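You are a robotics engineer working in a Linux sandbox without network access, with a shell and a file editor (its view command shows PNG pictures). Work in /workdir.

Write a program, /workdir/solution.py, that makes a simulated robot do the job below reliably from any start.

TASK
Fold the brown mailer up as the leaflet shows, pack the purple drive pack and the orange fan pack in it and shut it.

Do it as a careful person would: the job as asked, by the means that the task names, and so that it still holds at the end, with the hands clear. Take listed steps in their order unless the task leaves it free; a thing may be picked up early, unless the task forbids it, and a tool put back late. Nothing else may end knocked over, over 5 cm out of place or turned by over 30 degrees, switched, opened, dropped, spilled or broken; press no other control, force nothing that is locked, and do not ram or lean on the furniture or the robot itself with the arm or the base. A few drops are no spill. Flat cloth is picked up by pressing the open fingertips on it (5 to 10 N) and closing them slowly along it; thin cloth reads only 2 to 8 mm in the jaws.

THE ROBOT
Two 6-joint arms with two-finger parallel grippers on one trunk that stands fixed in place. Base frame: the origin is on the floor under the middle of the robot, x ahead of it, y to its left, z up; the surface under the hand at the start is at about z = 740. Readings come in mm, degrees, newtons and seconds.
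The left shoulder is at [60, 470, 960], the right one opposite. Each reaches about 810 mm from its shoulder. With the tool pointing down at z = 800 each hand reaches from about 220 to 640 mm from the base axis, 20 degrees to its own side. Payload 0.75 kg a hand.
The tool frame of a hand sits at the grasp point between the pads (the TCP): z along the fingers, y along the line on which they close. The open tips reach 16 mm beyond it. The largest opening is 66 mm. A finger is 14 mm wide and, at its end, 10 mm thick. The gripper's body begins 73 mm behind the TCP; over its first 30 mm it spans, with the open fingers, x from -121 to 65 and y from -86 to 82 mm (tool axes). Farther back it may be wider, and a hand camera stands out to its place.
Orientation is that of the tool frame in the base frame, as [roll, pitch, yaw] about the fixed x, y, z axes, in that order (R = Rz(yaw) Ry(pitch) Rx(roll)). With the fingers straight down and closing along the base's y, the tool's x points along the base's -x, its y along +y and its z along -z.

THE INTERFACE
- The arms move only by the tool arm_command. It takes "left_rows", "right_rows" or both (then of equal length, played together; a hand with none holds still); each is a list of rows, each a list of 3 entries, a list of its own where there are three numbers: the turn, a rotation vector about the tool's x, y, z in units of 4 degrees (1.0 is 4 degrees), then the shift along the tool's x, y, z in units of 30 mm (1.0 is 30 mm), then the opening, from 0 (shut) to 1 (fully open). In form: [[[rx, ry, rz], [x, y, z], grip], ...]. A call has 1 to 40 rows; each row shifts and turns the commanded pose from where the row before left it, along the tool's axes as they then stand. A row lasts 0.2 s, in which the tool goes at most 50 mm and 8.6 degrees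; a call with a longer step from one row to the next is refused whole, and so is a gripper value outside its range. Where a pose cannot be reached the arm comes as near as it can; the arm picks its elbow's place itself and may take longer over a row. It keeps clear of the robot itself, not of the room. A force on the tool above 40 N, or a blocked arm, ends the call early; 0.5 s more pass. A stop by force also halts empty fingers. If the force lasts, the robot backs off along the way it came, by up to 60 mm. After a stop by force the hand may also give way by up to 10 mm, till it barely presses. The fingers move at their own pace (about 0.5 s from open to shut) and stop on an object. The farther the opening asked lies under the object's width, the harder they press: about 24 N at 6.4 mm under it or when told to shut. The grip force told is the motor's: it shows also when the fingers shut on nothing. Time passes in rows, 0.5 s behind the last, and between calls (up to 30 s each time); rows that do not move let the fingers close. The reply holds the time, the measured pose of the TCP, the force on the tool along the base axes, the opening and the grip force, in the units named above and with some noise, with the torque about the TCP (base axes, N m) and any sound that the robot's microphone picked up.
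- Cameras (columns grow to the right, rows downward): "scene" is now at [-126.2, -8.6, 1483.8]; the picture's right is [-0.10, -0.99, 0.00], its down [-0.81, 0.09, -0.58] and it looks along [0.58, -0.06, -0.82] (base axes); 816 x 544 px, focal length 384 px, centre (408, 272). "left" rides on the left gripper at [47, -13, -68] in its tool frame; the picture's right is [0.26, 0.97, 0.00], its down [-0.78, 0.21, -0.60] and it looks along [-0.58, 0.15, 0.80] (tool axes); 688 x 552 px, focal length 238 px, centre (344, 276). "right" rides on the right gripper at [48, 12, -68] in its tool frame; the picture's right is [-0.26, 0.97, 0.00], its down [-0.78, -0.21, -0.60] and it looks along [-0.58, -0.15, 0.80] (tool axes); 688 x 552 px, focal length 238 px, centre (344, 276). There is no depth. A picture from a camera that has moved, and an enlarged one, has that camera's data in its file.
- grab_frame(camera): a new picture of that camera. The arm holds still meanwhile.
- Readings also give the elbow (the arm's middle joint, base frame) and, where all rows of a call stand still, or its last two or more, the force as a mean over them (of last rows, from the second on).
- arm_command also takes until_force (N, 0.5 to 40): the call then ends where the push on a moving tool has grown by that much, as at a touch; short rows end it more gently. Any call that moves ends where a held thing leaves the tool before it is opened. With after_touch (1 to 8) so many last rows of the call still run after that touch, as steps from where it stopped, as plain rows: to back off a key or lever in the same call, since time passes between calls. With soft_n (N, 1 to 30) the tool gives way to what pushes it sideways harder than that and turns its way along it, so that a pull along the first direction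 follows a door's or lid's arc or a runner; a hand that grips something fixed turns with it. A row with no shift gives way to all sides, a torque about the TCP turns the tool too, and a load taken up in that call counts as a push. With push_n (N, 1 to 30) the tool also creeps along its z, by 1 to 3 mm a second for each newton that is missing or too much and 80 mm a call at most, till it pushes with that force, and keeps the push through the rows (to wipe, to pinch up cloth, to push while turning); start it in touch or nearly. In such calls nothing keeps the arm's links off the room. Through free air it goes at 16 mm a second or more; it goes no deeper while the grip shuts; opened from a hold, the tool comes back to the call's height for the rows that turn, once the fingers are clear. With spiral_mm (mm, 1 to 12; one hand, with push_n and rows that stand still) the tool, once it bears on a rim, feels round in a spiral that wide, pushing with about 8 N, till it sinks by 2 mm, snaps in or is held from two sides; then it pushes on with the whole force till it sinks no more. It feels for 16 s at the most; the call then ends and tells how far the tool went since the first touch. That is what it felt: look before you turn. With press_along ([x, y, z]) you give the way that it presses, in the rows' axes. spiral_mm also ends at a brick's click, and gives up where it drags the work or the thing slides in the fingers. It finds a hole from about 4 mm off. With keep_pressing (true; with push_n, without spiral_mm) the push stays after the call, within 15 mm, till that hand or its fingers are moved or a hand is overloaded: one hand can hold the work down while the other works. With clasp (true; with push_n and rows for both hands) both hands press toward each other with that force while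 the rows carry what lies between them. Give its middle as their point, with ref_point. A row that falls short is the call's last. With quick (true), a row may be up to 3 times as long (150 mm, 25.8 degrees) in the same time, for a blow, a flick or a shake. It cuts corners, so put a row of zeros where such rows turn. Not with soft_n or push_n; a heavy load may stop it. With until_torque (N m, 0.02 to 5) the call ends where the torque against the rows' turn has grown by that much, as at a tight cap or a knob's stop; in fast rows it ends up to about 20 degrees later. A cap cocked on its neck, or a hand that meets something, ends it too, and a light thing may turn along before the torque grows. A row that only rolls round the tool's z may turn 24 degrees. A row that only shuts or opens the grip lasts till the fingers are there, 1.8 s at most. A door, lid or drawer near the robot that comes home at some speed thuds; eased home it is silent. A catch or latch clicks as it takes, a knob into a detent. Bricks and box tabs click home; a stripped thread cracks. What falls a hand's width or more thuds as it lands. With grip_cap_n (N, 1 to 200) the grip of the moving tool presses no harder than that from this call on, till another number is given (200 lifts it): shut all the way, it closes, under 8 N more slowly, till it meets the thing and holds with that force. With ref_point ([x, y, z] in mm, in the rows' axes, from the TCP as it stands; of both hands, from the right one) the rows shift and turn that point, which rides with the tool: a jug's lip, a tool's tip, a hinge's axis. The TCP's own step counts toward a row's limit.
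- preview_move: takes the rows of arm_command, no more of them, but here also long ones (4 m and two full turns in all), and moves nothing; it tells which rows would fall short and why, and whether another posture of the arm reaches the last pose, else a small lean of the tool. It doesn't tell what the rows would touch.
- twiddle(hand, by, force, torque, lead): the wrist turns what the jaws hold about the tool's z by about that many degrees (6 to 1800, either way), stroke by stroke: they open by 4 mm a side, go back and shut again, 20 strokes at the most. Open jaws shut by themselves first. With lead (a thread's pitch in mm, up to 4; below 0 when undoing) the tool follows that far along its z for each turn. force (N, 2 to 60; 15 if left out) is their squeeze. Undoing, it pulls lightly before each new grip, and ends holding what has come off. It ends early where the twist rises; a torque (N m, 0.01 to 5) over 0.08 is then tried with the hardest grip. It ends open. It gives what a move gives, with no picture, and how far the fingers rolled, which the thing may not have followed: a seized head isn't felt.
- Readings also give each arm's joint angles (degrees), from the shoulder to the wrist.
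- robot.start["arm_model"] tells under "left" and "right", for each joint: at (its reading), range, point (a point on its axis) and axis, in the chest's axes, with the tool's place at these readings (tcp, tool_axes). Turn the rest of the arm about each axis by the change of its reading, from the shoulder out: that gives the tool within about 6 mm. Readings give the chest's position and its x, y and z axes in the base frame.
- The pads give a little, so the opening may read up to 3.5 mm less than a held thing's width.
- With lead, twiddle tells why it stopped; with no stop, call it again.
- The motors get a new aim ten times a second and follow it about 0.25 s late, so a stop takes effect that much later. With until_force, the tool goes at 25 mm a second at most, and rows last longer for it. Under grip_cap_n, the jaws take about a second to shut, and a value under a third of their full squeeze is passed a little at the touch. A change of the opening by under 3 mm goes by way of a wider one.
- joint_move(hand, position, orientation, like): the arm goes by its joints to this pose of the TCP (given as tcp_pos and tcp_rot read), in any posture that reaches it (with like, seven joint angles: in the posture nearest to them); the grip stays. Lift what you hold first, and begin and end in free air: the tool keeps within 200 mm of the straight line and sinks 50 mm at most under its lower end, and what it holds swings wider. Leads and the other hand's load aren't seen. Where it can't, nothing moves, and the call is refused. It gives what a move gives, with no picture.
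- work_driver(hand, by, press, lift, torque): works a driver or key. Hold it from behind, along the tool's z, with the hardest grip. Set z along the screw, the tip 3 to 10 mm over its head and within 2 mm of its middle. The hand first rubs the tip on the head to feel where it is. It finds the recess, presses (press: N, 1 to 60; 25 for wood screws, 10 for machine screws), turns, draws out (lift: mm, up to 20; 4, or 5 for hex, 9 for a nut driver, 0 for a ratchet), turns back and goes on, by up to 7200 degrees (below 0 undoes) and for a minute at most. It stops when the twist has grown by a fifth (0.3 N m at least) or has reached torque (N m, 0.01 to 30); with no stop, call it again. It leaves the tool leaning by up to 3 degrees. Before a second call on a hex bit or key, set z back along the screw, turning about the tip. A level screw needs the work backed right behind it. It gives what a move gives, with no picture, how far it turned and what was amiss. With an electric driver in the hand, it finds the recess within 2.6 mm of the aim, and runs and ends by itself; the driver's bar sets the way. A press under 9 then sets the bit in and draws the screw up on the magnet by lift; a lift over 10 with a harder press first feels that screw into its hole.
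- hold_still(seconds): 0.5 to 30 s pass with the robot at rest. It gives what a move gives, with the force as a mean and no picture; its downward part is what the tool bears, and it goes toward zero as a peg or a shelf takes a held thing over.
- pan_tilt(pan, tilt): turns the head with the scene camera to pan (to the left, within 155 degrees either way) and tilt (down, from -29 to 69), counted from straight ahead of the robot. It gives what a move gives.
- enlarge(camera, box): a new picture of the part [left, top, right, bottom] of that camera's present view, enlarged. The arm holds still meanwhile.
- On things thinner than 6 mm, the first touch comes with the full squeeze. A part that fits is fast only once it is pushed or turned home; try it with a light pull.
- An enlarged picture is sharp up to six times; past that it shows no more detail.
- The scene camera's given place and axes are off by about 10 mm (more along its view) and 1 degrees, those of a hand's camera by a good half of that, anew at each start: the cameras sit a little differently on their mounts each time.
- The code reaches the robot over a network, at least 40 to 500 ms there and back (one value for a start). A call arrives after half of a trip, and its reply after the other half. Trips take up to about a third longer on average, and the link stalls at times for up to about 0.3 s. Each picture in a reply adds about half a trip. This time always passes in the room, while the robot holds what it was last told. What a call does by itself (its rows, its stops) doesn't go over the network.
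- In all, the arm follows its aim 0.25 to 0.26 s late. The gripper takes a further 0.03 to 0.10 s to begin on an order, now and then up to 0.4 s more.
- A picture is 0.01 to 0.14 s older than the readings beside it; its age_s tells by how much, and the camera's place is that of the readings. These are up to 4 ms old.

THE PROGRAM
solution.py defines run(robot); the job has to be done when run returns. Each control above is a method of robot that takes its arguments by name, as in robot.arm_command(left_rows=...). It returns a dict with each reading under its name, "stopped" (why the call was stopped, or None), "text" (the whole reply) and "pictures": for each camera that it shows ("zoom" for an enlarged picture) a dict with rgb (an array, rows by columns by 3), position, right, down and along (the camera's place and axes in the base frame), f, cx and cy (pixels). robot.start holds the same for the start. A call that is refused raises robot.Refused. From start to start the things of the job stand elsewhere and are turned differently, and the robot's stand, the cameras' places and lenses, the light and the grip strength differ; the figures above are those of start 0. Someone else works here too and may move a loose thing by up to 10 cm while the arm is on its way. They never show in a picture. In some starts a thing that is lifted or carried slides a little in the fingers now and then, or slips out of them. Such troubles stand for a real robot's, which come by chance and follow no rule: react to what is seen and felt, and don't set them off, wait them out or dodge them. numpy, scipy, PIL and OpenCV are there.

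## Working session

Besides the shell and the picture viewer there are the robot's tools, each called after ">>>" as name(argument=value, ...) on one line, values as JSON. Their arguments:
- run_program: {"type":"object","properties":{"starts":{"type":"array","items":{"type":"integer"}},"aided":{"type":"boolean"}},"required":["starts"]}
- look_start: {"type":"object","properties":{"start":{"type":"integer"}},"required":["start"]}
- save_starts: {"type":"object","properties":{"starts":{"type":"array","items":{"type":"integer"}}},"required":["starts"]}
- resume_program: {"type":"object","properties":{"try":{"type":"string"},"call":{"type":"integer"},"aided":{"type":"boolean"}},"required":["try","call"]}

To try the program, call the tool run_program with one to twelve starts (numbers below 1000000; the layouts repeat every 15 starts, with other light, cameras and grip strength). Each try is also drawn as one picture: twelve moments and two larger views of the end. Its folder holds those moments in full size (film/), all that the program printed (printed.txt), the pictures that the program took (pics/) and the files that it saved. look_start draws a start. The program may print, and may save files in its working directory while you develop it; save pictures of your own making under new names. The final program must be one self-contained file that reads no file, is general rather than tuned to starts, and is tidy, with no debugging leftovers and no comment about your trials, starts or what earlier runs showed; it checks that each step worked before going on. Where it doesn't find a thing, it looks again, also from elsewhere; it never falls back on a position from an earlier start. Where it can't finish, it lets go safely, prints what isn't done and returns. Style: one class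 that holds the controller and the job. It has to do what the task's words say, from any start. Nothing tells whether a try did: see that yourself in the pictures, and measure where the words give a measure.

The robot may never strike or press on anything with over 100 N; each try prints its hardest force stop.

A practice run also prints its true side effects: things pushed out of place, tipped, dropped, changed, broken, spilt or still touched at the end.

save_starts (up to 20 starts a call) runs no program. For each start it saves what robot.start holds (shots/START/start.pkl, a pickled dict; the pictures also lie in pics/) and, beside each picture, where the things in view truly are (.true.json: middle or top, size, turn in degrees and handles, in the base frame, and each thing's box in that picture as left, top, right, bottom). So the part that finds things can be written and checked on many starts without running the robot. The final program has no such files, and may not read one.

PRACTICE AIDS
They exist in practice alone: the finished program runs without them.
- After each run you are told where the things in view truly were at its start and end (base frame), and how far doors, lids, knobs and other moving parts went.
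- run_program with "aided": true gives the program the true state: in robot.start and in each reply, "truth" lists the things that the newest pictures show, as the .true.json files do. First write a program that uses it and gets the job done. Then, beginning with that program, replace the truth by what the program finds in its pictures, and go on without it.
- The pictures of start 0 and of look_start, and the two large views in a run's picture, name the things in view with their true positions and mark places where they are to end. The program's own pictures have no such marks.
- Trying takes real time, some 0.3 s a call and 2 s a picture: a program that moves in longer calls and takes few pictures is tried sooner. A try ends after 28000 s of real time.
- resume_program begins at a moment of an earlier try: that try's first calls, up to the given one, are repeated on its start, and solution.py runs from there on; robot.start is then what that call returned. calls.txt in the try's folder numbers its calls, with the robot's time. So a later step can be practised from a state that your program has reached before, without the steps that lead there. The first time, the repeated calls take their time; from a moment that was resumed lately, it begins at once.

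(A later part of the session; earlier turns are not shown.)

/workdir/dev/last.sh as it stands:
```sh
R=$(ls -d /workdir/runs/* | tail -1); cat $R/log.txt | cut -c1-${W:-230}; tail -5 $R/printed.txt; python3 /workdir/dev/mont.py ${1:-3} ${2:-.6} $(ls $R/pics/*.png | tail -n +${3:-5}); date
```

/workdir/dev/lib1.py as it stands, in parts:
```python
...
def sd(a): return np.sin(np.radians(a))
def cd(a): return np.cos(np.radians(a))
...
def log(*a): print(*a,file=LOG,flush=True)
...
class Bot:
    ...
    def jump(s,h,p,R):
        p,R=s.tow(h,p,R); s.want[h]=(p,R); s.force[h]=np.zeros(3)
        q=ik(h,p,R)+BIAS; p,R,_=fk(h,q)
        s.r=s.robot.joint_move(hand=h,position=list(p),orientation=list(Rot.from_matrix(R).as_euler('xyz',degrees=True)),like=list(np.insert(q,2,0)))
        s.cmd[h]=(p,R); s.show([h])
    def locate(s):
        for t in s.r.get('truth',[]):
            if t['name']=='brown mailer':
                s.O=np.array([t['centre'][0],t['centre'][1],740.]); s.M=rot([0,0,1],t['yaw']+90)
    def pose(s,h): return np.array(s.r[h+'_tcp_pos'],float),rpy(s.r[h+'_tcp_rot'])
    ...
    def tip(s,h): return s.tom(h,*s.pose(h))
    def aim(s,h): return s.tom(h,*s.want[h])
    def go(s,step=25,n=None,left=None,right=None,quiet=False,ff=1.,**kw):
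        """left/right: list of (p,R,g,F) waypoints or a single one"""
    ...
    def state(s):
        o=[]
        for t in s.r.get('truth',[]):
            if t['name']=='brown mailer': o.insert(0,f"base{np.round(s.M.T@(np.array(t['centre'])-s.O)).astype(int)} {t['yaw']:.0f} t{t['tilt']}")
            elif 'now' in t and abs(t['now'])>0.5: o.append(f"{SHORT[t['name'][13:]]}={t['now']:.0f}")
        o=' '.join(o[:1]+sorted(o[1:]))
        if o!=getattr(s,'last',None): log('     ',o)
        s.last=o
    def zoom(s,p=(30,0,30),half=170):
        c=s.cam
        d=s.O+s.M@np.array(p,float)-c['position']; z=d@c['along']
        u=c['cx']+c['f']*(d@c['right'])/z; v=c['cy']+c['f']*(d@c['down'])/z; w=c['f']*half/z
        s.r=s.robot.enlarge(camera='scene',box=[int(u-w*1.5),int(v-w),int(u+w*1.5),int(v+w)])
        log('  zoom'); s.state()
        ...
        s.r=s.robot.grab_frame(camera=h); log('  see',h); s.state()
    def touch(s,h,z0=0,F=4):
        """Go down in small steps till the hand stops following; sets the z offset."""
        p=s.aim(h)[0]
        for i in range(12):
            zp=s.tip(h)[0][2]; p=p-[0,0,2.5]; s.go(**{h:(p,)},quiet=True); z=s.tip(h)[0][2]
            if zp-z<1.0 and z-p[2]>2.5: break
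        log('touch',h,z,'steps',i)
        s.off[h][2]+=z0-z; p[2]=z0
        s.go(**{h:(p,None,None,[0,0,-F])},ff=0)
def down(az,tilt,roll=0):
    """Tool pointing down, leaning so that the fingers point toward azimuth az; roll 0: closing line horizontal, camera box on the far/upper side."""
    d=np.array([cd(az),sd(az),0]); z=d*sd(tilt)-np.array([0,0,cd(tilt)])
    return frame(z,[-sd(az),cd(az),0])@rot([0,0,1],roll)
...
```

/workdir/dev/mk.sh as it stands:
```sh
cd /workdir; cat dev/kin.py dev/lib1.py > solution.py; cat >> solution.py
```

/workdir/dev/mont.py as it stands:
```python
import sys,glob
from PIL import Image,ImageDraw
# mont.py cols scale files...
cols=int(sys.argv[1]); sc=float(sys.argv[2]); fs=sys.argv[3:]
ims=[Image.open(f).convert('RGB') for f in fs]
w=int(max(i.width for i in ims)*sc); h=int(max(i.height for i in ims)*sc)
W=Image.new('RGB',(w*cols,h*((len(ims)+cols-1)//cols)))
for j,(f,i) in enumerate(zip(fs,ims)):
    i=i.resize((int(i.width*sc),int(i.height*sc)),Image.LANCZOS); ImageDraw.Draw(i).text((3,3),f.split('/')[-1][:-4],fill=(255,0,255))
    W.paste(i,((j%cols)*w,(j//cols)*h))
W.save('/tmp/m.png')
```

>>> run_program(starts=[8], aided=true)

```text
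start 8: the program ran to its end; ended at 76 s after 50 calls; force stops 1, the hardest at 45 N; side effects: return box is still touched; picture: runs/010_start8/film.png
truly, at the start (base frame, mm): brown mailer middle [330.0, -57.0, 741.0], turned -92.0 degrees; purple drive pack middle [498.0, 160.0, 748.0], turned 42.0 degrees; brown mailer inside top [334.0, -57.0, 742.0], turned -92.0 degrees; orange fan pack middle [293.0, -331.0, 748.0], turned 34.0 degrees; black adapter pack middle [422.0, -272.0, 748.0], turned -108.0 degrees; brown mailer right back ear middle [401.0, -174.0, 741.0], turned to 0.0 degrees (shut 90.0, open 0.0); brown mailer right inner wall middle [324.0, -241.0, 741.0], turned to -0.0 degrees (shut 90.0, open 0.0); brown mailer right wall top middle [325.0, -211.0, 741.0], turned to -0.0 degrees (shut 90.0, open 0.0); brown mailer right lid wing middle [479.0, -171.0, 741.0], turned to 0.0 degrees (shut 90.0, open 0.0); brown mailer right outer wall middle [326.0, -181.0, 741.0], turned to -0.0 degrees (shut 90.0, open 0.0); brown mailer left wall top middle [336.0, 97.0, 741.0], turned to -0.0 degrees (shut 90.0, open 0.0); blue processor pack middle [379.0, -420.0, 748.0], turned -99.0 degrees; brown mailer left inner wall middle [337.0, 127.0, 741.0], turned to -0.0 degrees (shut 90.0, open 0.0); brown mailer left outer wall middle [335.0, 67.0, 741.0], turned to -0.0 degrees (shut 90.0, open 0.0); brown mailer left back ear middle [409.0, 54.0, 741.0], turned to 0.0 degrees (shut 90.0, open 0.0); brown mailer left front ear middle [260.0, 60.0, 741.0], turned to -0.0 degrees (shut 90.0, open 0.0)
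truly, at the end (base frame, mm): brown mailer middle [327.0, -61.0, 741.0], turned -92.0 degrees; purple drive pack middle [498.0, 160.0, 748.0], turned 42.0 degrees; brown mailer inside top [331.0, -61.0, 742.0], turned -92.0 degrees; orange fan pack middle [293.0, -331.0, 748.0], turned 34.0 degrees; brown mailer right inner wall middle [321.0, -245.0, 741.0], turned to -0.0 degrees (shut 90.0, open 0.0); brown mailer right wall top middle [322.0, -215.0, 741.0], turned to -0.0 degrees (shut 90.0, open 0.0); brown mailer back wall middle [404.0, -64.0, 741.0], turned to 0.0 degrees (shut 90.0, open 0.0); brown mailer front wall middle [251.0, -58.0, 741.0], turned to 0.1 degrees (shut 90.0, open 0.0); black adapter pack middle [422.0, -272.0, 748.0], turned -108.0 degrees; brown mailer right outer wall middle [323.0, -185.0, 741.0], turned to 0.0 degrees (shut 90.0, open 0.0); brown mailer right back ear middle [398.0, -178.0, 741.0], turned to 0.0 degrees (shut 90.0, open 0.0); brown mailer left outer wall middle [332.0, 63.0, 741.0], turned to 0.1 degrees (shut 90.0, open 0.0); brown mailer left back ear middle [406.0, 51.0, 741.0], turned to 0.0 degrees (shut 90.0, open 0.0); brown mailer left front ear middle [257.0, 56.0, 741.0], turned to 0.0 degrees (shut 90.0, open 0.0); brown mailer right front ear middle [248.0, -172.0, 741.0], turned to 0.0 degrees (shut 90.0, open 0.0); brown mailer left wall top middle [333.0, 93.0, 741.0], turned to 0.0 degrees (shut 90.0, open 0.0)
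truly, parts that move: brown mailer right back ear turns from 90 (shut) to 0 (open) degrees: 0 at the start, 0 to 0 on the way, 0 at the end; brown mailer right inner wall turns from 90 (shut) to 0 (open) degrees: -0 at the start, -0 to -0 on the way, -0 at the end; brown mailer right wall top turns from 90 (shut) to 0 (open) degrees: -0 at the start, -0 to -0 on the way, -0 at the end; brown mailer right lid wing turns from 90 (shut) to 0 (open) degrees: 0 at the start, 0 to 0 on the way, 0 at the end; brown mailer right outer wall turns from 90 (shut) to 0 (open) degrees: -0 at the start, -0 to -0 on the way, 0 at the end; brown mailer left wall top turns from 90 (shut) to 0 (open) degrees: -0 at the start, -0 to -0 on the way, 0 at the end; brown mailer left inner wall turns from 90 (shut) to 0 (open) degrees: -0 at the start, -0 to -0 on the way, 0 at the end; brown mailer left outer wall turns from 90 (shut) to 0 (open) degrees: -0 at the start, -0 to 0.1 on the way, 0.1 at the end
```

```bash
bash /workdir/dev/last.sh
```

```text
t2 l [ -0. 230. 120.] e [-1.4 -0.9 -4.2] F [ 3 -2 -2] w 66.1 
      base[0 0 1] -92 t0
t4 r [  0. -30. 120.] e [2.6 1.3 9. ] F [0 1 1] w 66.2 
t5 l [ -0. 230. 120.] e [0.2 1.5 0. ] F [-1  1 -1] w 0.1 
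t5 r [  0. -30. 120.] e [-1.  -1.4 -0.7] F [-1 -2 -1] w 0.0 
t7 l [ 25. 222.  15.] e [ 1.3 -0.4  1.1] F [0 0 0] w 0.1 
t7 r [  0. -30.  15.] e [ 0.4 -0.7 -0.9] F [-2 -2  0] w 0.0 
touch right 5.60351100911771 steps 4
t15 r [  0. -30.   2.] e [ 1.1  2.3 -0.4] F [ 3  7 13] w 0.0 
      base[1 1 1] -92 t0
touch left 3.285755351910211 steps 5
t23 l [ 25. 222.   0.] e [ 1.8 -0.7 -0. ] F [0 1 7] w 0.1 
      base[1 0 1] -92 t0
  zoom
t25 l [ 25. 205.   0.] e [1.4 1.2 0. ] F [-1  1  0] w 0.1 
  zoom
t28 l [ 25. 202.  12.] e [ 0.3 -1.3 -0.2] F [ 2 -2  0] w 0.1 
  zoom
t30 l [ 25. 180.  25.] e [ 0.4 -0.2 -0.6] F [ 2 -1 -1] w 0.1 
t32 l [ 25. 150.  40.] e [-0.1 -0.1  0.5] F [0 0 1] w 0.1 
      base[0 0 1] -92 t0
  zoom
t36 l [25. 95. 45.] e [-0.4 -0.2  0.2] F [-1  0  1] w 0.1 
  zoom
t38 l [ 25. 170.  45.] e [-1.7 -0.2 -2.2] F [ 0  0 -1] w 0.1 
  zoom
      base[ 0 -1  1] -92 t0
t51 l [ 25. 230. 160.] e [ 0.4 -0.3  0.7] F [ 3 -1  0] w 0.1 
t51 r [  0. -30. 120.] e [-0.5 -0.7 -0.7] F [ 0  1 -1] w 0.0 
      base[-2 -4  1] -92 t0
t55 l [  0.   0. 160.] e [0.8 0.6 0.6] F [1 0 1] w 0.1 
t55 r [  25.  -198.7  143.3] e [1.1 0.2 3. ] F [0 0 0] w 65.3 
t58 l [ 0.  0. 15.] e [-0.8  1.5 -1.5] F [ 2 -3  0] w 0.1 
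t58 r [  25.  -198.7   38.3] e [2.  0.2 1.9] F [0 0 0] w 65.3 
touch left -2.111263385425559 steps 7
t68 l [0. 0. 2.] e [ 0.3 -0.3 -0.4] F [ 3 -6 16] w 0.1 
      base[-3 -4  1] -92 t0
touch right 30.98305619899304 steps 3
t74 r [  25.  -198.7   23.3] e [ 1.3 -0.2 -0. ] F [1 0 1] w 64.9 
  zoom
t76 r [  25.  -181.7   23.3] e [  2.9 -17.   -0.5] F [-2  0  4] w 64.9 stopped in row 6 (right hand): the force on the tool passed its limit at 45 N (t
STOP stopped in row 6 (right hand): the force on the tool passed its limit at 45 N (the readings are from after the stop); the commanded pose is now the measured one
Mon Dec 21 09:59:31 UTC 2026
```

View /tmp/m.png

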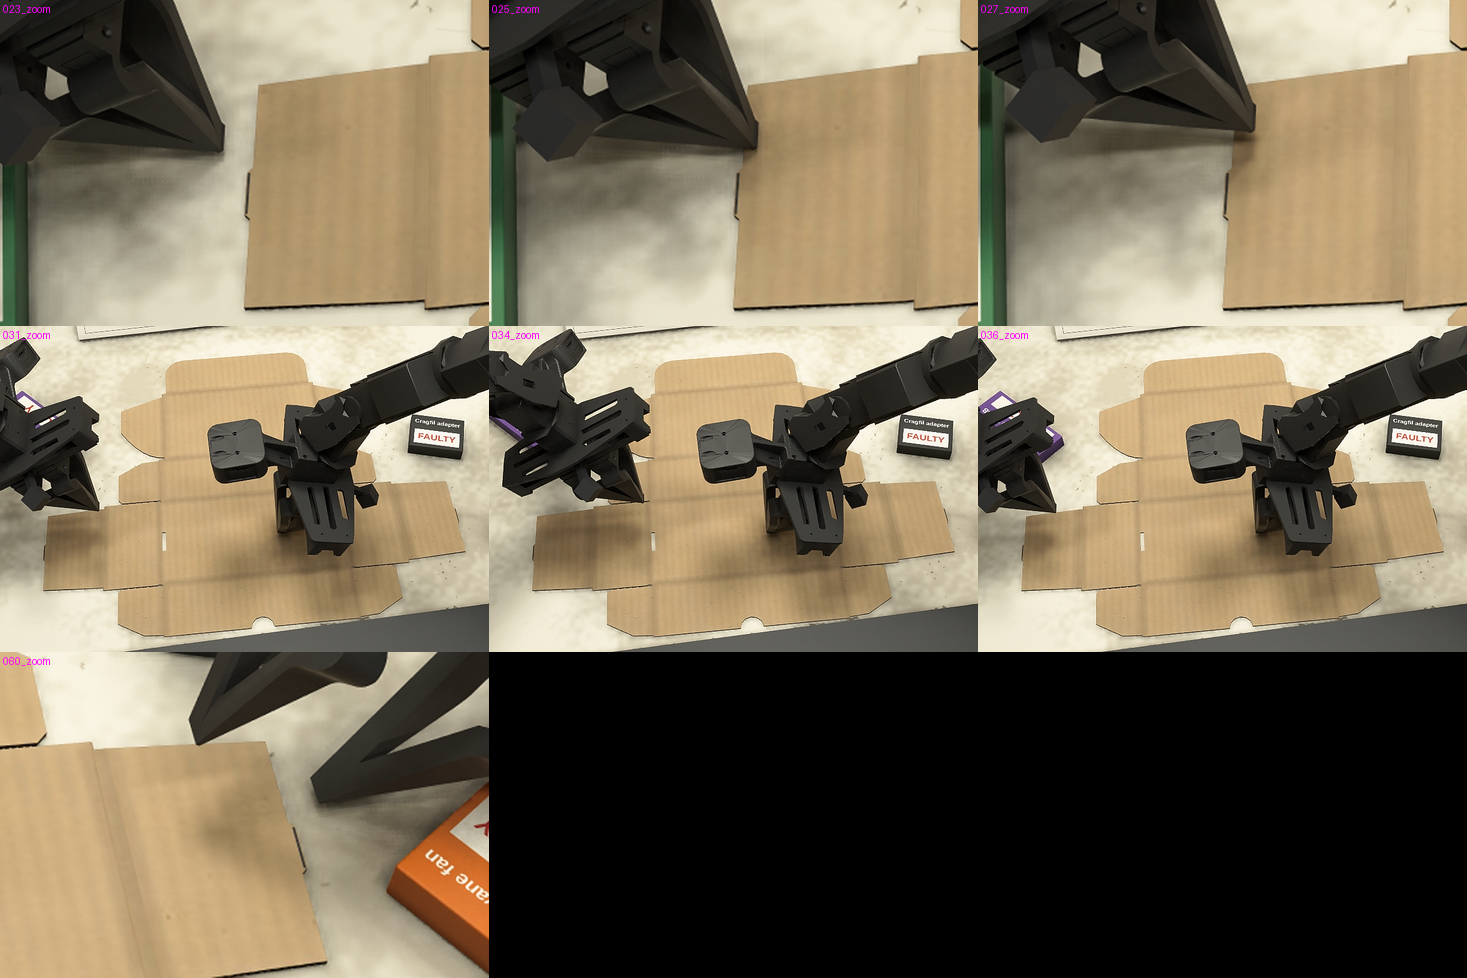

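```bash
cd /workdir; python3 - <<'E'
s=open('dev/lib1.py').read()
s=s.replace("    def touch(","    def near(s,h,y=0,w=60):\n        s.r=s.robot.enlarge(camera=h,box=[int(355+y-w*1.25),int(225-w),int(355+y+w*1.25),int(225+w)] if h=='left' else [int(333+y-w*1.25),int(225-w),int(333+y+w*1.25),int(225+w)]); s.state()\n    def touch(")
open('dev/lib1.py','w').write(s)
E
bash dev/mk.sh <<'E'
def job(b):
    Rr=down(90,20); Rl=down(-90,30,-90)
    b.jump('left',[0,230,120],Rl); b.jump('right',[0,-30,120],Rr)
    b.go(left=(None,None,0),right=(None,None,0))
    b.go(right=([0,-30,15],),left=([25,218,15],))
    b.touch('right',2,10); b.touch('left',0,7)
    b.zoom((25,210,10),30); b.near('left')
    for v in (-24,-18,-12):
        b.go(right=([0,v,2],None,None,[0,4,-10]),step=2)
        b.zoom((25,210,10),30); b.near('left')
    b.go(right=(None,None,None,[0,0,-15]),ff=0)
    b.go(left=([25,216,12],None,None,[0,0,0]),step=2)
    b.zoom((25,210,10),30); b.near('left')
    b.go(left=([25,190,25],),step=5)
    b.go(left=([25,150,40],),step=5)
    b.zoom()
    b.go(left=([25,105,45],),step=5)
    b.zoom()
    b.go(left=([25,170,45],),step=10)
    b.zoom()
    b.r=b.robot.hold_still(seconds=10); b.state()
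E
```

```text
(no output)
```

>>> run_program(starts=[8], aided=true)

```text
start 8: the program ran to its end; ended at 54 s after 41 calls; force stops 0; side effects: return box is still touched; picture: runs/011_start8/film.png
truly, at the start (base frame, mm): brown mailer middle [330.0, -57.0, 741.0], turned -92.0 degrees; purple drive pack middle [498.0, 160.0, 748.0], turned 42.0 degrees; brown mailer inside top [334.0, -57.0, 742.0], turned -92.0 degrees; orange fan pack middle [293.0, -331.0, 748.0], turned 34.0 degrees; black adapter pack middle [422.0, -272.0, 748.0], turned -108.0 degrees; brown mailer right back ear middle [401.0, -174.0, 741.0], turned to 0.0 degrees (shut 90.0, open 0.0); brown mailer right inner wall middle [324.0, -241.0, 741.0], turned to -0.0 degrees (shut 90.0, open 0.0); brown mailer right wall top middle [325.0, -211.0, 741.0], turned to -0.0 degrees (shut 90.0, open 0.0); brown mailer right lid wing middle [479.0, -171.0, 741.0], turned to 0.0 degrees (shut 90.0, open 0.0); brown mailer right outer wall middle [326.0, -181.0, 741.0], turned to -0.0 degrees (shut 90.0, open 0.0); brown mailer left wall top middle [336.0, 97.0, 741.0], turned to -0.0 degrees (shut 90.0, open 0.0); blue processor pack middle [379.0, -420.0, 748.0], turned -99.0 degrees; brown mailer left inner wall middle [337.0, 127.0, 741.0], turned to -0.0 degrees (shut 90.0, open 0.0); brown mailer left outer wall middle [335.0, 67.0, 741.0], turned to -0.0 degrees (shut 90.0, open 0.0); brown mailer left back ear middle [409.0, 54.0, 741.0], turned to 0.0 degrees (shut 90.0, open 0.0); brown mailer left front ear middle [260.0, 60.0, 741.0], turned to -0.0 degrees (shut 90.0, open 0.0)
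truly, at the end (base frame, mm): brown mailer middle [332.0, -44.0, 741.0], turned -92.0 degrees; purple drive pack middle [498.0, 160.0, 748.0], turned 42.0 degrees; brown mailer inside top [336.0, -44.0, 742.0], turned -92.0 degrees; orange fan pack middle [293.0, -331.0, 748.0], turned 34.0 degrees; brown mailer left wall top middle [338.0, 110.0, 741.0], turned to 0.0 degrees (shut 90.0, open 0.0); brown mailer left inner wall middle [339.0, 140.0, 741.0], turned to -0.0 degrees (shut 90.0, open 0.0); brown mailer left outer wall middle [337.0, 80.0, 741.0], turned to 0.0 degrees (shut 90.0, open 0.0); brown mailer front wall middle [256.0, -41.0, 741.0], turned to 0.1 degrees (shut 90.0, open 0.0); brown mailer back wall middle [408.0, -47.0, 741.0], turned to 0.0 degrees (shut 90.0, open 0.0); brown mailer right outer wall middle [327.0, -168.0, 741.0], turned to 0.1 degrees (shut 90.0, open 0.0); brown mailer left back ear middle [411.0, 67.0, 741.0], turned to 0.1 degrees (shut 90.0, open 0.0); brown mailer right front ear middle [252.0, -155.0, 741.0], turned to 0.0 degrees (shut 90.0, open 0.0); brown mailer right back ear middle [402.0, -161.0, 741.0], turned to 0.0 degrees (shut 90.0, open 0.0); brown mailer right wall top middle [326.0, -198.0, 741.0], turned to -0.0 degrees (shut 90.0, open 0.0); brown mailer left front ear middle [261.0, 73.0, 741.0], turned to 0.0 degrees (shut 90.0, open 0.0); green memory pack middle [352.0, 250.0, 748.0], turned 5.0 degrees
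truly, parts that move: brown mailer right back ear turns from 90 (shut) to 0 (open) degrees: 0 at the start, 0 to 0 on the way, 0 at the end; brown mailer right inner wall turns from 90 (shut) to 0 (open) degrees: -0 at the start, -0 to -0 on the way, -0 at the end; brown mailer right wall top turns from 90 (shut) to 0 (open) degrees: -0 at the start, -0 to -0 on the way, -0 at the end; brown mailer right lid wing turns from 90 (shut) to 0 (open) degrees: 0 at the start, 0 to 0 on the way, 0 at the end; brown mailer right outer wall turns from 90 (shut) to 0 (open) degrees: -0 at the start, -0 to 0.1 on the way, 0.1 at the end; brown mailer left wall top turns from 90 (shut) to 0 (open) degrees: -0 at the start, -0 to -0 on the way, 0 at the end; brown mailer left inner wall turns from 90 (shut) to 0 (open) degrees: -0 at the start, -0 to -0 on the way, -0 at the end; brown mailer left outer wall turns from 90 (shut) to 0 (open) degrees: -0 at the start, -0 to -0 on the way, 0 at the end
```

```bash
bash /workdir/dev/last.sh 4 .5
```

```text
t2 l [ -0. 230. 120.] e [-1.2 -1.1 -4.7] F [ 3 -2 -2] w 66.1 
      base[0 0 1] -92 t0
t4 r [  0. -30. 120.] e [2.8 1.5 9.1] F [0 0 2] w 66.2 
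t5 l [ -0. 230. 120.] e [-0.4  1.7 -0.5] F [-2  1 -2] w 0.1 
t5 r [  0. -30. 120.] e [-1.7 -0.9 -0.5] F [0 0 0] w 0.0 
t7 l [ 25. 218.  15.] e [ 1.2 -0.1  1.1] F [0 0 0] w 0.1 
t7 r [  0. -30.  15.] e [-0.2 -1.8 -1.1] F [-3 -3 -1] w 0.0 
touch right 5.503693736603395 steps 4
t14 r [  0. -30.   2.] e [ 0.6  0.5 -0.3] F [1 3 8] w 0.0 
      base[ 0 -1  1] -92 t0
touch left 3.2579146009622946 steps 5
t23 l [ 25. 218.   0.] e [ 1.5 -0.3 -0. ] F [ 2 -2  7] w 0.1 
  zoom
t24 r [  0. -24.   2.] e [-0.  -0.5 -0.1] F [ 0 -2  7] w 0.0 
      base[0 4 1] -92 t0
  zoom
t26 r [ -0. -18.   2.] e [ 1.  -0.9 -0.2] F [ 0 -4 11] w 0.0 
      base[ 1 10  1] -92 t0
  zoom
t28 r [ -0. -12.   2.] e [ 1.1 -3.4 -0.2] F [ 0 -9 13] w 0.0 
      base[ 2 13  1] -92 t0
  zoom
t30 r [ -0. -12.   2.] e [ 1.1 -3.4 -0.3] F [ 1 -2 20] w 0.0 
t32 l [ 25. 216.  12.] e [-0.5 -0.9 -1.5] F [ 1 -1 -1] w 0.1 
  zoom
t34 l [ 25. 190.  25.] e [ 0.1 -0.8 -1.2] F [ 2 -2 -1] w 0.1 
t37 l [ 25. 150.  40.] e [-0.5 -0.2  0.7] F [ 1 -1  0] w 0.1 
  zoom
t40 l [ 25. 105.  45.] e [-0.6  1.2  0. ] F [-1  0  0] w 0.1 
  zoom
t43 l [ 25. 170.  45.] e [-2.2  0.5 -1. ] F [-2  1 -1] w 0.1 
  zoom
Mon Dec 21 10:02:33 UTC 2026
```

View /tmp/m.png

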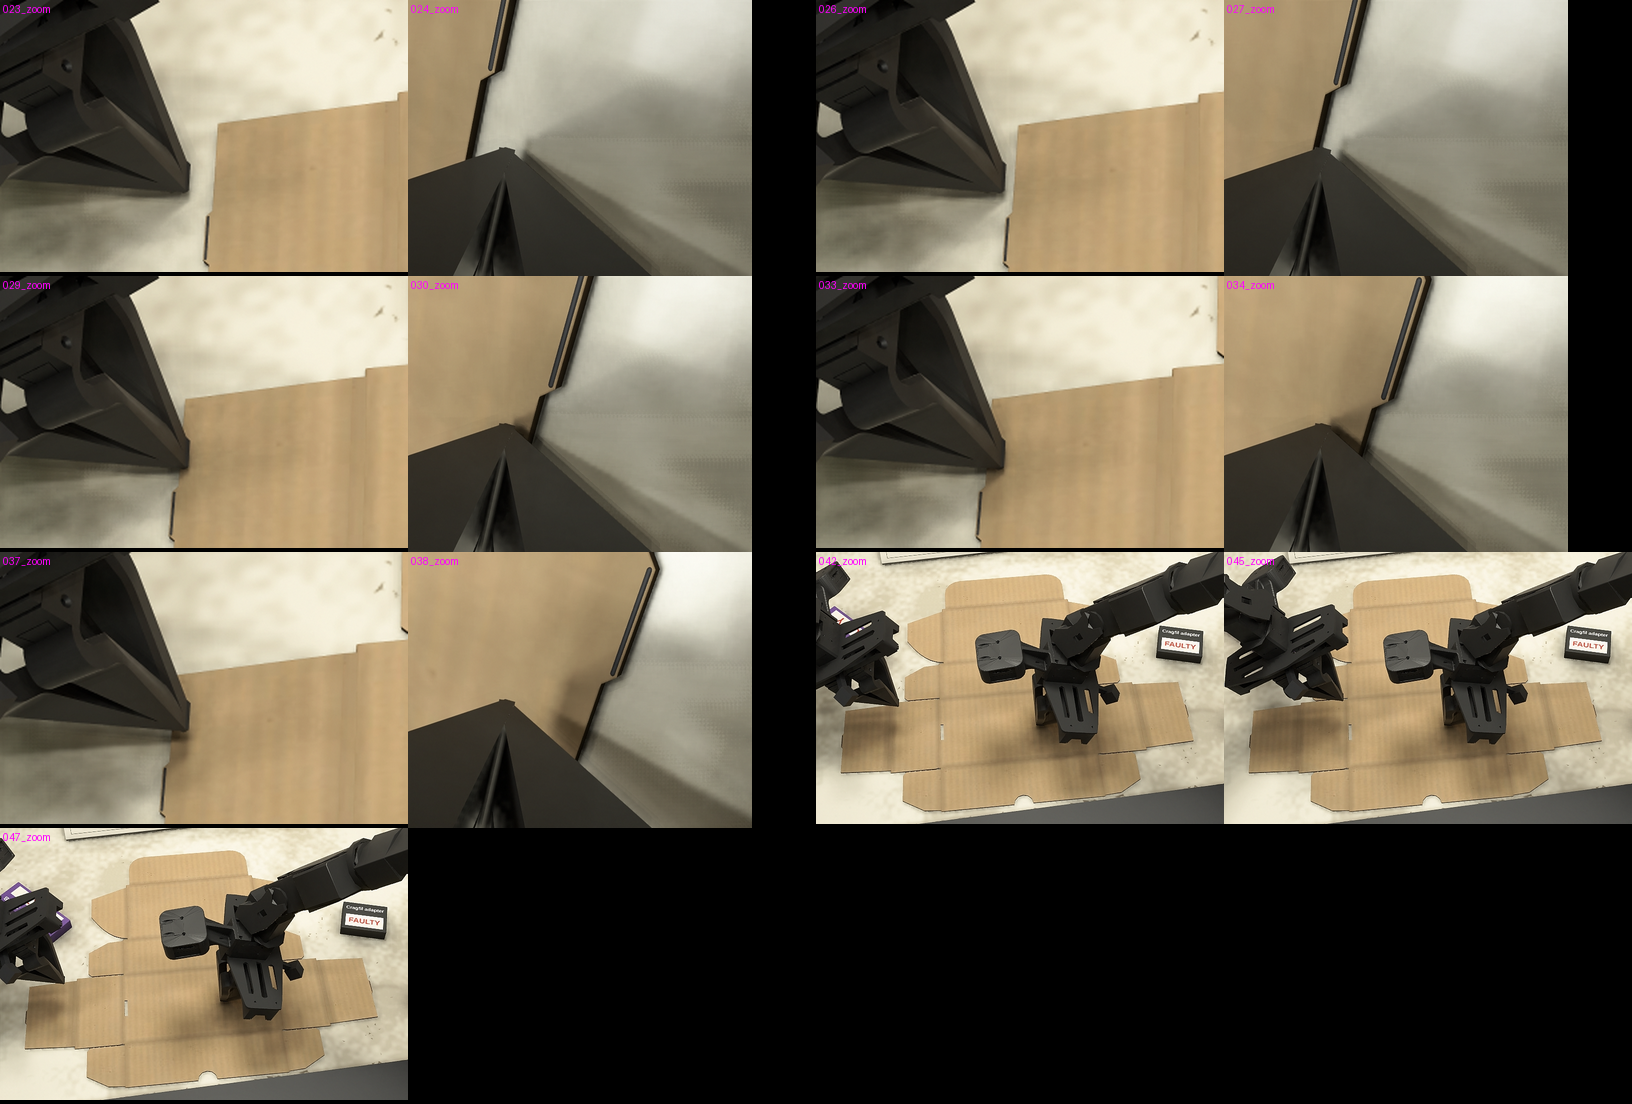

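```bash
cd /workdir; bash dev/mk.sh <<'E'
def job(b):
    Rr=down(90,20)
    b.jump('left',[0,230,120],down(-90,0,-90)); b.jump('right',[0,-30,120],Rr)
    b.go(left=(None,None,0),right=(None,None,0))
    b.go(right=([0,-30,15],)); b.touch('right',2,10); b.zoom()
    for name,Rl,g,lead in (('closed y',down(-90,-6,-90),0,10),('closed x',down(-90,-6,0),0,7),('open pad',down(-90,4,-90),1,-33)):
        log('==',name)
        b.go(left=([25,230+lead,60],Rl,g,[0,0,0]))
        b.locate()
        b.go(left=([25,215+lead,15],)); b.touch('left',0,5)
        p=b.tip('right')[0]; b.want['right']=b.pose('right')
        b.go(right=(p+[0,10,0],None,None,[0,7,-12]),step=2)
        b.zoom((25,210,10),30); b.near('left',y=0 if g==0 else 90)
        b.go(right=(None,None,None,[0,3,-18]),ff=0)
        p=b.tip('left')[0]
        for a in (5,10,20,30):
            b.go(left=(p+[0,-115*(1-cd(a)),115*sd(a)],None,None,[0,-5*cd(a),-5*sd(a)]),step=3)
            if a==10: b.zoom()
            if g and a==10: break
        b.zoom()
        b.go(left=(b.aim('left')[0]+[0,40,10],None,None,[0,0,0]),step=10)
        b.r=b.robot.hold_still(seconds=3); b.state()
        b.go(right=(b.aim('right')[0]-[0,10,0],None,None,[0,-3,-10]),step=2)
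E
```

```text
(no output)
```

>>> run_program(starts=[8], aided=true)

```text
start 8: the program ran to its end; ended at 112 s after 80 calls; force stops 0; side effects: return box is still touched; picture: runs/012_start8/film.png
truly, at the start (base frame, mm): brown mailer middle [330.0, -57.0, 741.0], turned -92.0 degrees; purple drive pack middle [498.0, 160.0, 748.0], turned 42.0 degrees; brown mailer inside top [334.0, -57.0, 742.0], turned -92.0 degrees; orange fan pack middle [293.0, -331.0, 748.0], turned 34.0 degrees; black adapter pack middle [422.0, -272.0, 748.0], turned -108.0 degrees; brown mailer right back ear middle [401.0, -174.0, 741.0], turned to 0.0 degrees (shut 90.0, open 0.0); brown mailer right inner wall middle [324.0, -241.0, 741.0], turned to -0.0 degrees (shut 90.0, open 0.0); brown mailer right wall top middle [325.0, -211.0, 741.0], turned to -0.0 degrees (shut 90.0, open 0.0); brown mailer right lid wing middle [479.0, -171.0, 741.0], turned to 0.0 degrees (shut 90.0, open 0.0); brown mailer right outer wall middle [326.0, -181.0, 741.0], turned to -0.0 degrees (shut 90.0, open 0.0); brown mailer left wall top middle [336.0, 97.0, 741.0], turned to -0.0 degrees (shut 90.0, open 0.0); blue processor pack middle [379.0, -420.0, 748.0], turned -99.0 degrees; brown mailer left inner wall middle [337.0, 127.0, 741.0], turned to -0.0 degrees (shut 90.0, open 0.0); brown mailer left outer wall middle [335.0, 67.0, 741.0], turned to -0.0 degrees (shut 90.0, open 0.0); brown mailer left back ear middle [409.0, 54.0, 741.0], turned to 0.0 degrees (shut 90.0, open 0.0); brown mailer left front ear middle [260.0, 60.0, 741.0], turned to -0.0 degrees (shut 90.0, open 0.0)
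truly, at the end (base frame, mm): brown mailer middle [327.0, -65.0, 741.0], turned -92.0 degrees; purple drive pack middle [498.0, 160.0, 748.0], turned 42.0 degrees; brown mailer inside top [331.0, -65.0, 742.0], turned -92.0 degrees; orange fan pack middle [293.0, -331.0, 748.0], turned 34.0 degrees; brown mailer left inner wall middle [332.0, 119.0, 744.0], turned to 0.7 degrees (shut 90.0, open 0.0); brown mailer front wall middle [250.0, -62.0, 741.0], turned to 0.2 degrees (shut 90.0, open 0.0); brown mailer back wall middle [403.0, -67.0, 741.0], turned to 0.0 degrees (shut 90.0, open 0.0); brown mailer left wall top middle [332.0, 90.0, 741.0], turned to 5.1 degrees (shut 90.0, open 0.0); green memory pack middle [352.0, 250.0, 748.0], turned 5.0 degrees; brown mailer right outer wall middle [323.0, -188.0, 741.0], turned to 0.2 degrees (shut 90.0, open 0.0); brown mailer right front ear middle [248.0, -176.0, 741.0], turned to 0.1 degrees (shut 90.0, open 0.0); brown mailer left outer wall middle [331.0, 59.0, 741.0], turned to 0.0 degrees (shut 90.0, open 0.0); brown mailer right back ear middle [398.0, -181.0, 741.0], turned to 0.1 degrees (shut 90.0, open 0.0); brown mailer right wall top middle [322.0, -219.0, 741.0], turned to -0.0 degrees (shut 90.0, open 0.0); brown mailer left back ear middle [405.0, 47.0, 741.0], turned to 0.1 degrees (shut 90.0, open 0.0); brown mailer left front ear middle [256.0, 52.0, 741.0], turned to 0.0 degrees (shut 90.0, open 0.0)
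truly, parts that move: brown mailer right back ear turns from 90 (shut) to 0 (open) degrees: 0 at the start, 0 to 0.1 on the way, 0.1 at the end; brown mailer right inner wall turns from 90 (shut) to 0 (open) degrees: -0 at the start, -0 to -0 on the way, -0 at the end; brown mailer right wall top turns from 90 (shut) to 0 (open) degrees: -0 at the start, -0 to -0 on the way, -0 at the end; brown mailer right lid wing turns from 90 (shut) to 0 (open) degrees: 0 at the start, 0 to 0 on the way, 0 at the end; brown mailer right outer wall turns from 90 (shut) to 0 (open) degrees: -0 at the start, -0 to 0.2 on the way, 0.2 at the end; brown mailer left wall top turns from 90 (shut) to 0 (open) degrees: -0 at the start, -0 to 18.1 on the way, 5.1 at the end; brown mailer left inner wall turns from 90 (shut) to 0 (open) degrees: -0 at the start, -1.4 to 13.9 on the way, 0.7 at the end; brown mailer left outer wall turns from 90 (shut) to 0 (open) degrees: -0 at the start, -0 to 14.7 on the way, 0 at the end
```

```bash
bash /workdir/dev/last.sh 4 .45
```

```text
t2 l [ -0. 230. 120.] e [-0.7 -0.4 -5.9] F [ 3 -3 -1] w 66.1 
      base[0 0 1] -92 t0
t4 r [  0. -30. 120.] e [3.  0.8 8.9] F [0 0 2] w 66.2 
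t5 l [ -0. 230. 120.] e [ 0.   0.9 -2. ] F [ 0  0 -1] w 0.1 
t5 r [  0. -30. 120.] e [-0.8 -0.3 -0.1] F [1 1 0] w 0.0 
t7 r [  0. -30.  15.] e [-0.5 -0.9 -0.9] F [-1 -1 -1] w 0.0 
touch right 5.294142737277639 steps 4
t14 r [  0. -30.   2.] e [ 0.4  0.3 -0. ] F [0 3 8] w 0.0 
      base[1 0 1] -92 t0
  zoom
== closed y
t16 l [ 25. 240.  60.] e [ 0.5 -1.3  1.8] F [ 0  0 -1] w 0.1 
      base[ 1 -1  1] -92 t0
t17 l [ 25. 225.  15.] e [ 1.4 -1.   2.2] F [0 0 0] w 0.1 
      base[0 0 1] -92 t0
touch left -1.0178731400030756 steps 7
t28 l [ 25. 225.   0.] e [ 0.6 -1.2  0.1] F [ 1 -2  6] w 0.1 
      base[-1  0  1] -92 t0
t30 r [ -0.8 -19.1   1.9] e [ 2.1 -2.4  0.3] F [ 1 -3  9] w 0.0 
      base[1 5 1] -92 t0
  zoom
t32 r [ -0.8 -19.1   1.9] e [ 1.7 -0.9 -0.1] F [ 1  1 16] w 0.0 
t33 l [ 25.8 224.5  10.1] e [-0.1  0.2 -4.9] F [ 3  2 -1] w 0.1 
      base[1 5 1] -92 t0 Li=3 Lt=2
t35 l [ 25.8 223.2  20.1] e [-0.1 -0.9 -3.6] F [3 1 0] w 0.1 
      base[1 5 1] -92 t0 Li=8 Lt=8
  zoom
t38 l [ 25.8 218.   39.4] e [-0.4 -2.3 -2.1] F [3 0 0] w 0.1 
      base[1 5 1] -92 t0 Li=13 Lo=6 Lt=13
t40 l [ 25.8 209.5  57.6] e [-1.3 -2.5 -3.6] F [1 0 0] w 0.1 
      base[1 5 1] -92 t0 Li=14 Lo=13 Lt=18
  zoom
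t42 l [ 25.8 249.5  67.6] e [ 0.8  0.3 -2.2] F [ 1 -1  0] w 0.1 
      base[1 5 1] -92 t0 Li=-1 Lt=3
t48 r [ -0.8 -29.1   1.9] e [-1.8 -0.1 -0.1] F [-2  3  9] w 0.0 
      base[-2 -2  1] -92 t0 Li=-1 Lt=3
== closed x
t52 l [ 25. 237.  60.] e [ 0.3 -2.4 -0.5] F [ 2 -3  0] w 0.1 
t53 l [ 25. 222.  15.] e [ 0.  -1.   0.7] F [-1  0  0] w 0.1 
      base[0 0 1] -92 t0 Li=-1 Lt=3
touch left -0.20012122279774758 steps 7
t64 l [ 25. 222.   0.] e [ 1.4 -0.7 -0. ] F [1 0 4] w 0.1 
t66 r [ -0.6 -17.6   1.7] e [ 1.3 -2.8  0.2] F [ -2 -12  17] w 0.0 
      base[1 5 1] -92 t0 Li=-1 Lt=3
  zoom
t67 r [ -0.6 -17.6   1.7] e [ 1.7 -1.8 -0.1] F [ 1 -3 20] w 0.0 
t69 l [ 27.1 222.9  10.2] e [-0.1 -0.4 -3.2] F [1 1 0] w 0.1 
      base[1 5 1] -92 t0 Li=2 Lt=6
t71 l [ 27.1 221.6  20.2] e [ 0.  -1.3 -3.4] F [ 3  0 -2] w 0.1 
      base[1 5 1] -92 t0 Li=6 Lo=1 Lt=11
  zoom
t74 l [ 27.1 216.4  39.5] e [-1.5 -2.7 -2.5] F [ 3 -1 -1] w 0.1 
      base[1 5 1] -92 t0 Li=10 Lo=8 Lt=15
t76 l [ 27.1 207.9  57.7] e [-2.2 -2.1 -4.1] F [ 2 -1  0] w 0.1 
      base[1 5 1] -92 t0 Li=12 Lo=15 Lt=17
  zoom
t78 l [ 27.1 247.9  67.7] e [-1.   0.8 -2.7] F [0 0 0] w 0.1 
      base[1 5 1] -92 t0 Li=-1 Lt=3
t84 r [ -0.6 -27.6   1.7] e [-1.6  0.2  0.2] F [0 4 9] w 0.0 
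      base[-1 -1  1] -92 t0 Li=-1 Lt=3
== open pad
t87 l [ 25. 197.  60.] e [-1.3  1.5 -2.4] F [0 0 0] w 65.5 
t89 l [ 25. 182.  15.] e [-0.4  0.5 -0.1] F [-2  0  0] w 65.5 
      base[0 0 1] -92 t0 Li=-1 Lt=3
touch left 2.6590390639149746 steps 5
t97 l [ 25. 182.   0.] e [ 0.7  0.3 -0.1] F [ 2 -1  8] w 65.4 
t100 r [ -1.2 -16.5   1.9] e [ 0.9 -0.9  0. ] F [-1 -5  7] w 0.0 
      base[1 4 1] -92 t0 Li=-1 Lt=3
  zoom
      base[1 4 1] -92 t0 Li=-1 Lt=4
t101 r [ -1.2 -16.5   1.9] e [ 0.6 -0.4 -0.2] F [ 1  1 14] w 0.0 
      base[0 4 1] -92 t0 Li=-1 Lt=4
t103 l [ 24.5 183.    9.8] e [-2.4 -0.6 -3.5] F [ 0  1 -1] w 66.1 
      base[0 4 1] -92 t0 Lo=1 Lt=5
t104 l [ 24.5 181.7  19.8] e [ 0.4 -1.8 -2.7] F [ 1  0 -1] w 66.2 
      base[0 4 1] -92 t0 Li=7 Lt=12
  zoom
  zoom
t107 l [ 24.5 221.7  29.8] e [-1.6  1.4 -4.2] F [ 0  1 -2] w 65.8 
      base[0 4 1] -92 t0 Li=1 Lt=5
t112 r [ -1.2 -26.5   1.9] e [-1.7 -0.2 -0.1] F [ 0  4 12] w 0.0 
      base[-1 -4  1] -92 t0 Li=1 Lt=5
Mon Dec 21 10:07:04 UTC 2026
```

View /tmp/m.png

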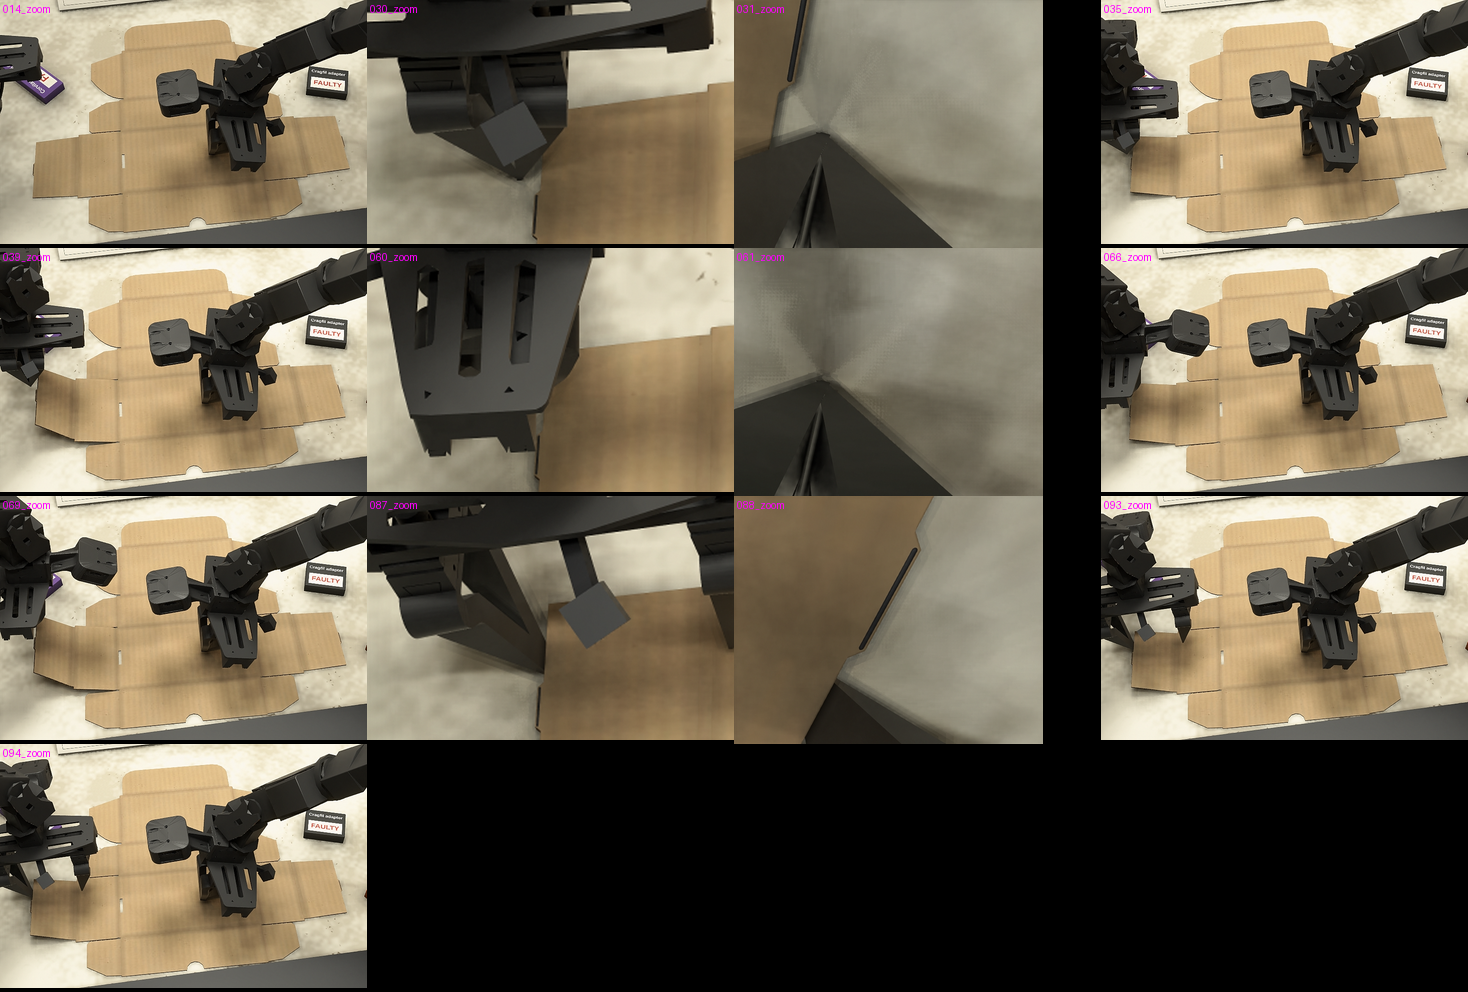

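```bash
cd /workdir; bash dev/mk.sh <<'E'
def job(b):
    Rr=down(70,30); Rl=down(0,-5,0)
    b.jump('left',[-120,50,120],Rl); b.jump('right',[10,-70,120],Rr)
    b.go(left=(None,None,0),right=(None,None,0))
    b.go(right=([10,-70,15],),left=([-117,50,15],)); b.touch('right',2,15); b.touch('left',0,3); b.zoom((0,0,30),130)
    b.go(left=([-109,50,0],None,None,[6,0,-3]),step=2)
    p=b.tip('left')[0]; b.zoom((-100,50,0),60)
    def arc(a,r=56): return np.array([p[0]+56-r*cd(a),50,r*sd(a)])
    b.go(left=[(arc(a),None,None,[5*cd(a),0,-5*sd(a)]) for a in(10,20,30,40)],step=3)
    b.go(left=(arc(55,52),None,None,[0,0,0]),step=3); b.zoom((0,0,30),130)
    for a in (60,90,110,130,150):
        b.go(left=(arc(a,45),),step=5)
        b.go(left=(arc(max(a-40,10),45)+[-5,0,0],),step=10)
        b.r=b.robot.hold_still(seconds=5); b.state()
    b.zoom((0,0,30),130)
    b.r=b.robot.hold_still(seconds=30); b.state()
    b.go(left=([-60,50,130],))
    b.go(left=([25,235,130],down(-90,-6,-90)))
    b.locate(); b.want['right']=b.pose('right')
    b.go(left=([25,226,15],)); b.touch('left',0,3)
    b.go(left=([25,218,0],None,None,[0,-6,-3]),step=2)
    p=b.tip('left')[0]
    b.go(left=[(p+[0,-115*(1-cd(a)),115*sd(a)],None,None,[0,-5*cd(a),-5*sd(a)]) for a in (5,10,20,30)],step=3)
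    b.go(left=([25,180,50],down(-90,15,-90),None,[0,0,0]),step=5); b.zoom()
    for v in (150,125,105,90):
        b.go(left=([25,v,40],),step=5)
    b.zoom()
    b.go(left=([25,170,40],),step=10)
    b.r=b.robot.hold_still(seconds=5); b.state(); b.zoom()
E
```

```text
(no output)
```

>>> run_program(starts=[10], aided=true)

```text
start 10: the program ran to its end; ended at 160 s after 67 calls; force stops 0; side effects: return box is still touched; return box left inner is still touched; picture: runs/013_start10/film.png
truly, at the start (base frame, mm): brown mailer middle [392.0, 6.0, 741.0], turned -96.0 degrees; purple drive pack middle [620.0, 278.0, 748.0], turned 66.0 degrees; brown mailer inside top [396.0, 6.0, 742.0], turned -96.0 degrees; orange fan pack middle [399.0, -386.0, 748.0], turned 79.0 degrees; brown mailer right front ear middle [306.0, -100.0, 741.0], turned to -0.0 degrees (shut 90.0, open 0.0); brown mailer right wall top middle [376.0, -147.0, 741.0], turned to -0.0 degrees (shut 90.0, open 0.0); brown mailer right inner wall middle [373.0, -177.0, 741.0], turned to -0.0 degrees (shut 90.0, open 0.0); brown mailer right outer wall middle [379.0, -117.0, 741.0], turned to -0.0 degrees (shut 90.0, open 0.0); brown mailer right back ear middle [455.0, -115.0, 741.0], turned to 0.0 degrees (shut 90.0, open 0.0); brown mailer front wall middle [316.0, 14.0, 741.0], turned to 0.0 degrees (shut 90.0, open 0.0); brown mailer back wall middle [468.0, -2.0, 741.0], turned to -0.0 degrees (shut 90.0, open 0.0); brown mailer right lid wing middle [533.0, -117.0, 741.0], turned to 0.0 degrees (shut 90.0, open 0.0); brown mailer lid middle [543.0, -10.0, 741.0], turned to -0.0 degrees (shut 90.0, open 0.0); brown mailer left front ear middle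 [330.0, 128.0, 741.0], turned to -0.0 degrees (shut 90.0, open 0.0); brown mailer left outer wall middle [405.0, 130.0, 741.0], turned to -0.0 degrees (shut 90.0, open 0.0); black adapter pack middle [603.0, -237.0, 748.0], turned -55.0 degrees
truly, at the end (base frame, mm): brown mailer middle [392.0, 4.0, 741.0], turned -97.0 degrees; purple drive pack middle [620.0, 278.0, 748.0], turned 66.0 degrees; brown mailer inside top [396.0, 3.0, 742.0], turned -97.0 degrees; orange fan pack middle [399.0, -386.0, 748.0], turned 79.0 degrees; brown mailer left inner wall middle [414.0, 177.0, 763.0], turned to 34.7 degrees (shut 90.0, open 0.0); brown mailer right outer wall middle [377.0, -119.0, 741.0], turned to 0.0 degrees (shut 90.0, open 0.0); brown mailer left wall top middle [411.0, 157.0, 742.0], turned to 14.7 degrees (shut 90.0, open 0.0); brown mailer left outer wall middle [407.0, 127.0, 741.0], turned to -0.0 degrees (shut 90.0, open 0.0); brown mailer right back ear middle [452.0, -119.0, 741.0], turned to 0.1 degrees (shut 90.0, open 0.0); brown mailer right wall top middle [373.0, -150.0, 741.0], turned to -0.0 degrees (shut 90.0, open 0.0); brown mailer left back ear middle [480.0, 108.0, 741.0], turned to 0.0 degrees (shut 90.0, open 0.0); brown mailer right front ear middle [304.0, -101.0, 741.0], turned to 0.0 degrees (shut 90.0, open 0.0); brown mailer back wall middle [468.0, -6.0, 741.0], turned to 0.1 degrees (shut 90.0, open 0.0); brown mailer right inner wall middle [369.0, -179.0, 741.0], turned to -0.0 degrees (shut 90.0, open 0.0); green memory pack middle [445.0, 276.0, 748.0], turned -12.0 degrees; brown mailer front wall middle [316.0, 13.0, 741.0], turned to 0.1 degrees (shut 90.0, open 0.0)
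truly, parts that move: brown mailer right front ear turns from 90 (shut) to 0 (open) degrees: -0 at the start, -0 to -0 on the way, 0 at the end; brown mailer right wall top turns from 90 (shut) to 0 (open) degrees: -0 at the start, -0 to -0 on the way, -0 at the end; brown mailer right inner wall turns from 90 (shut) to 0 (open) degrees: -0 at the start, -0 to -0 on the way, -0 at the end; brown mailer right outer wall turns from 90 (shut) to 0 (open) degrees: -0 at the start, -0 to -0 on the way, 0 at the end; brown mailer right back ear turns from 90 (shut) to 0 (open) degrees: 0 at the start, 0 to 0.1 on the way, 0.1 at the end; brown mailer front wall turns from 90 (shut) to 0 (open) degrees: 0 at the start, 0 to 0.1 on the way, 0.1 at the end; brown mailer back wall turns from 90 (shut) to 0 (open) degrees: -0 at the start, -0 to 0.1 on the way, 0.1 at the end; brown mailer right lid wing turns from 90 (shut) to 0 (open) degrees: 0 at the start, 0 to 0 on the way, 0 at the end
```

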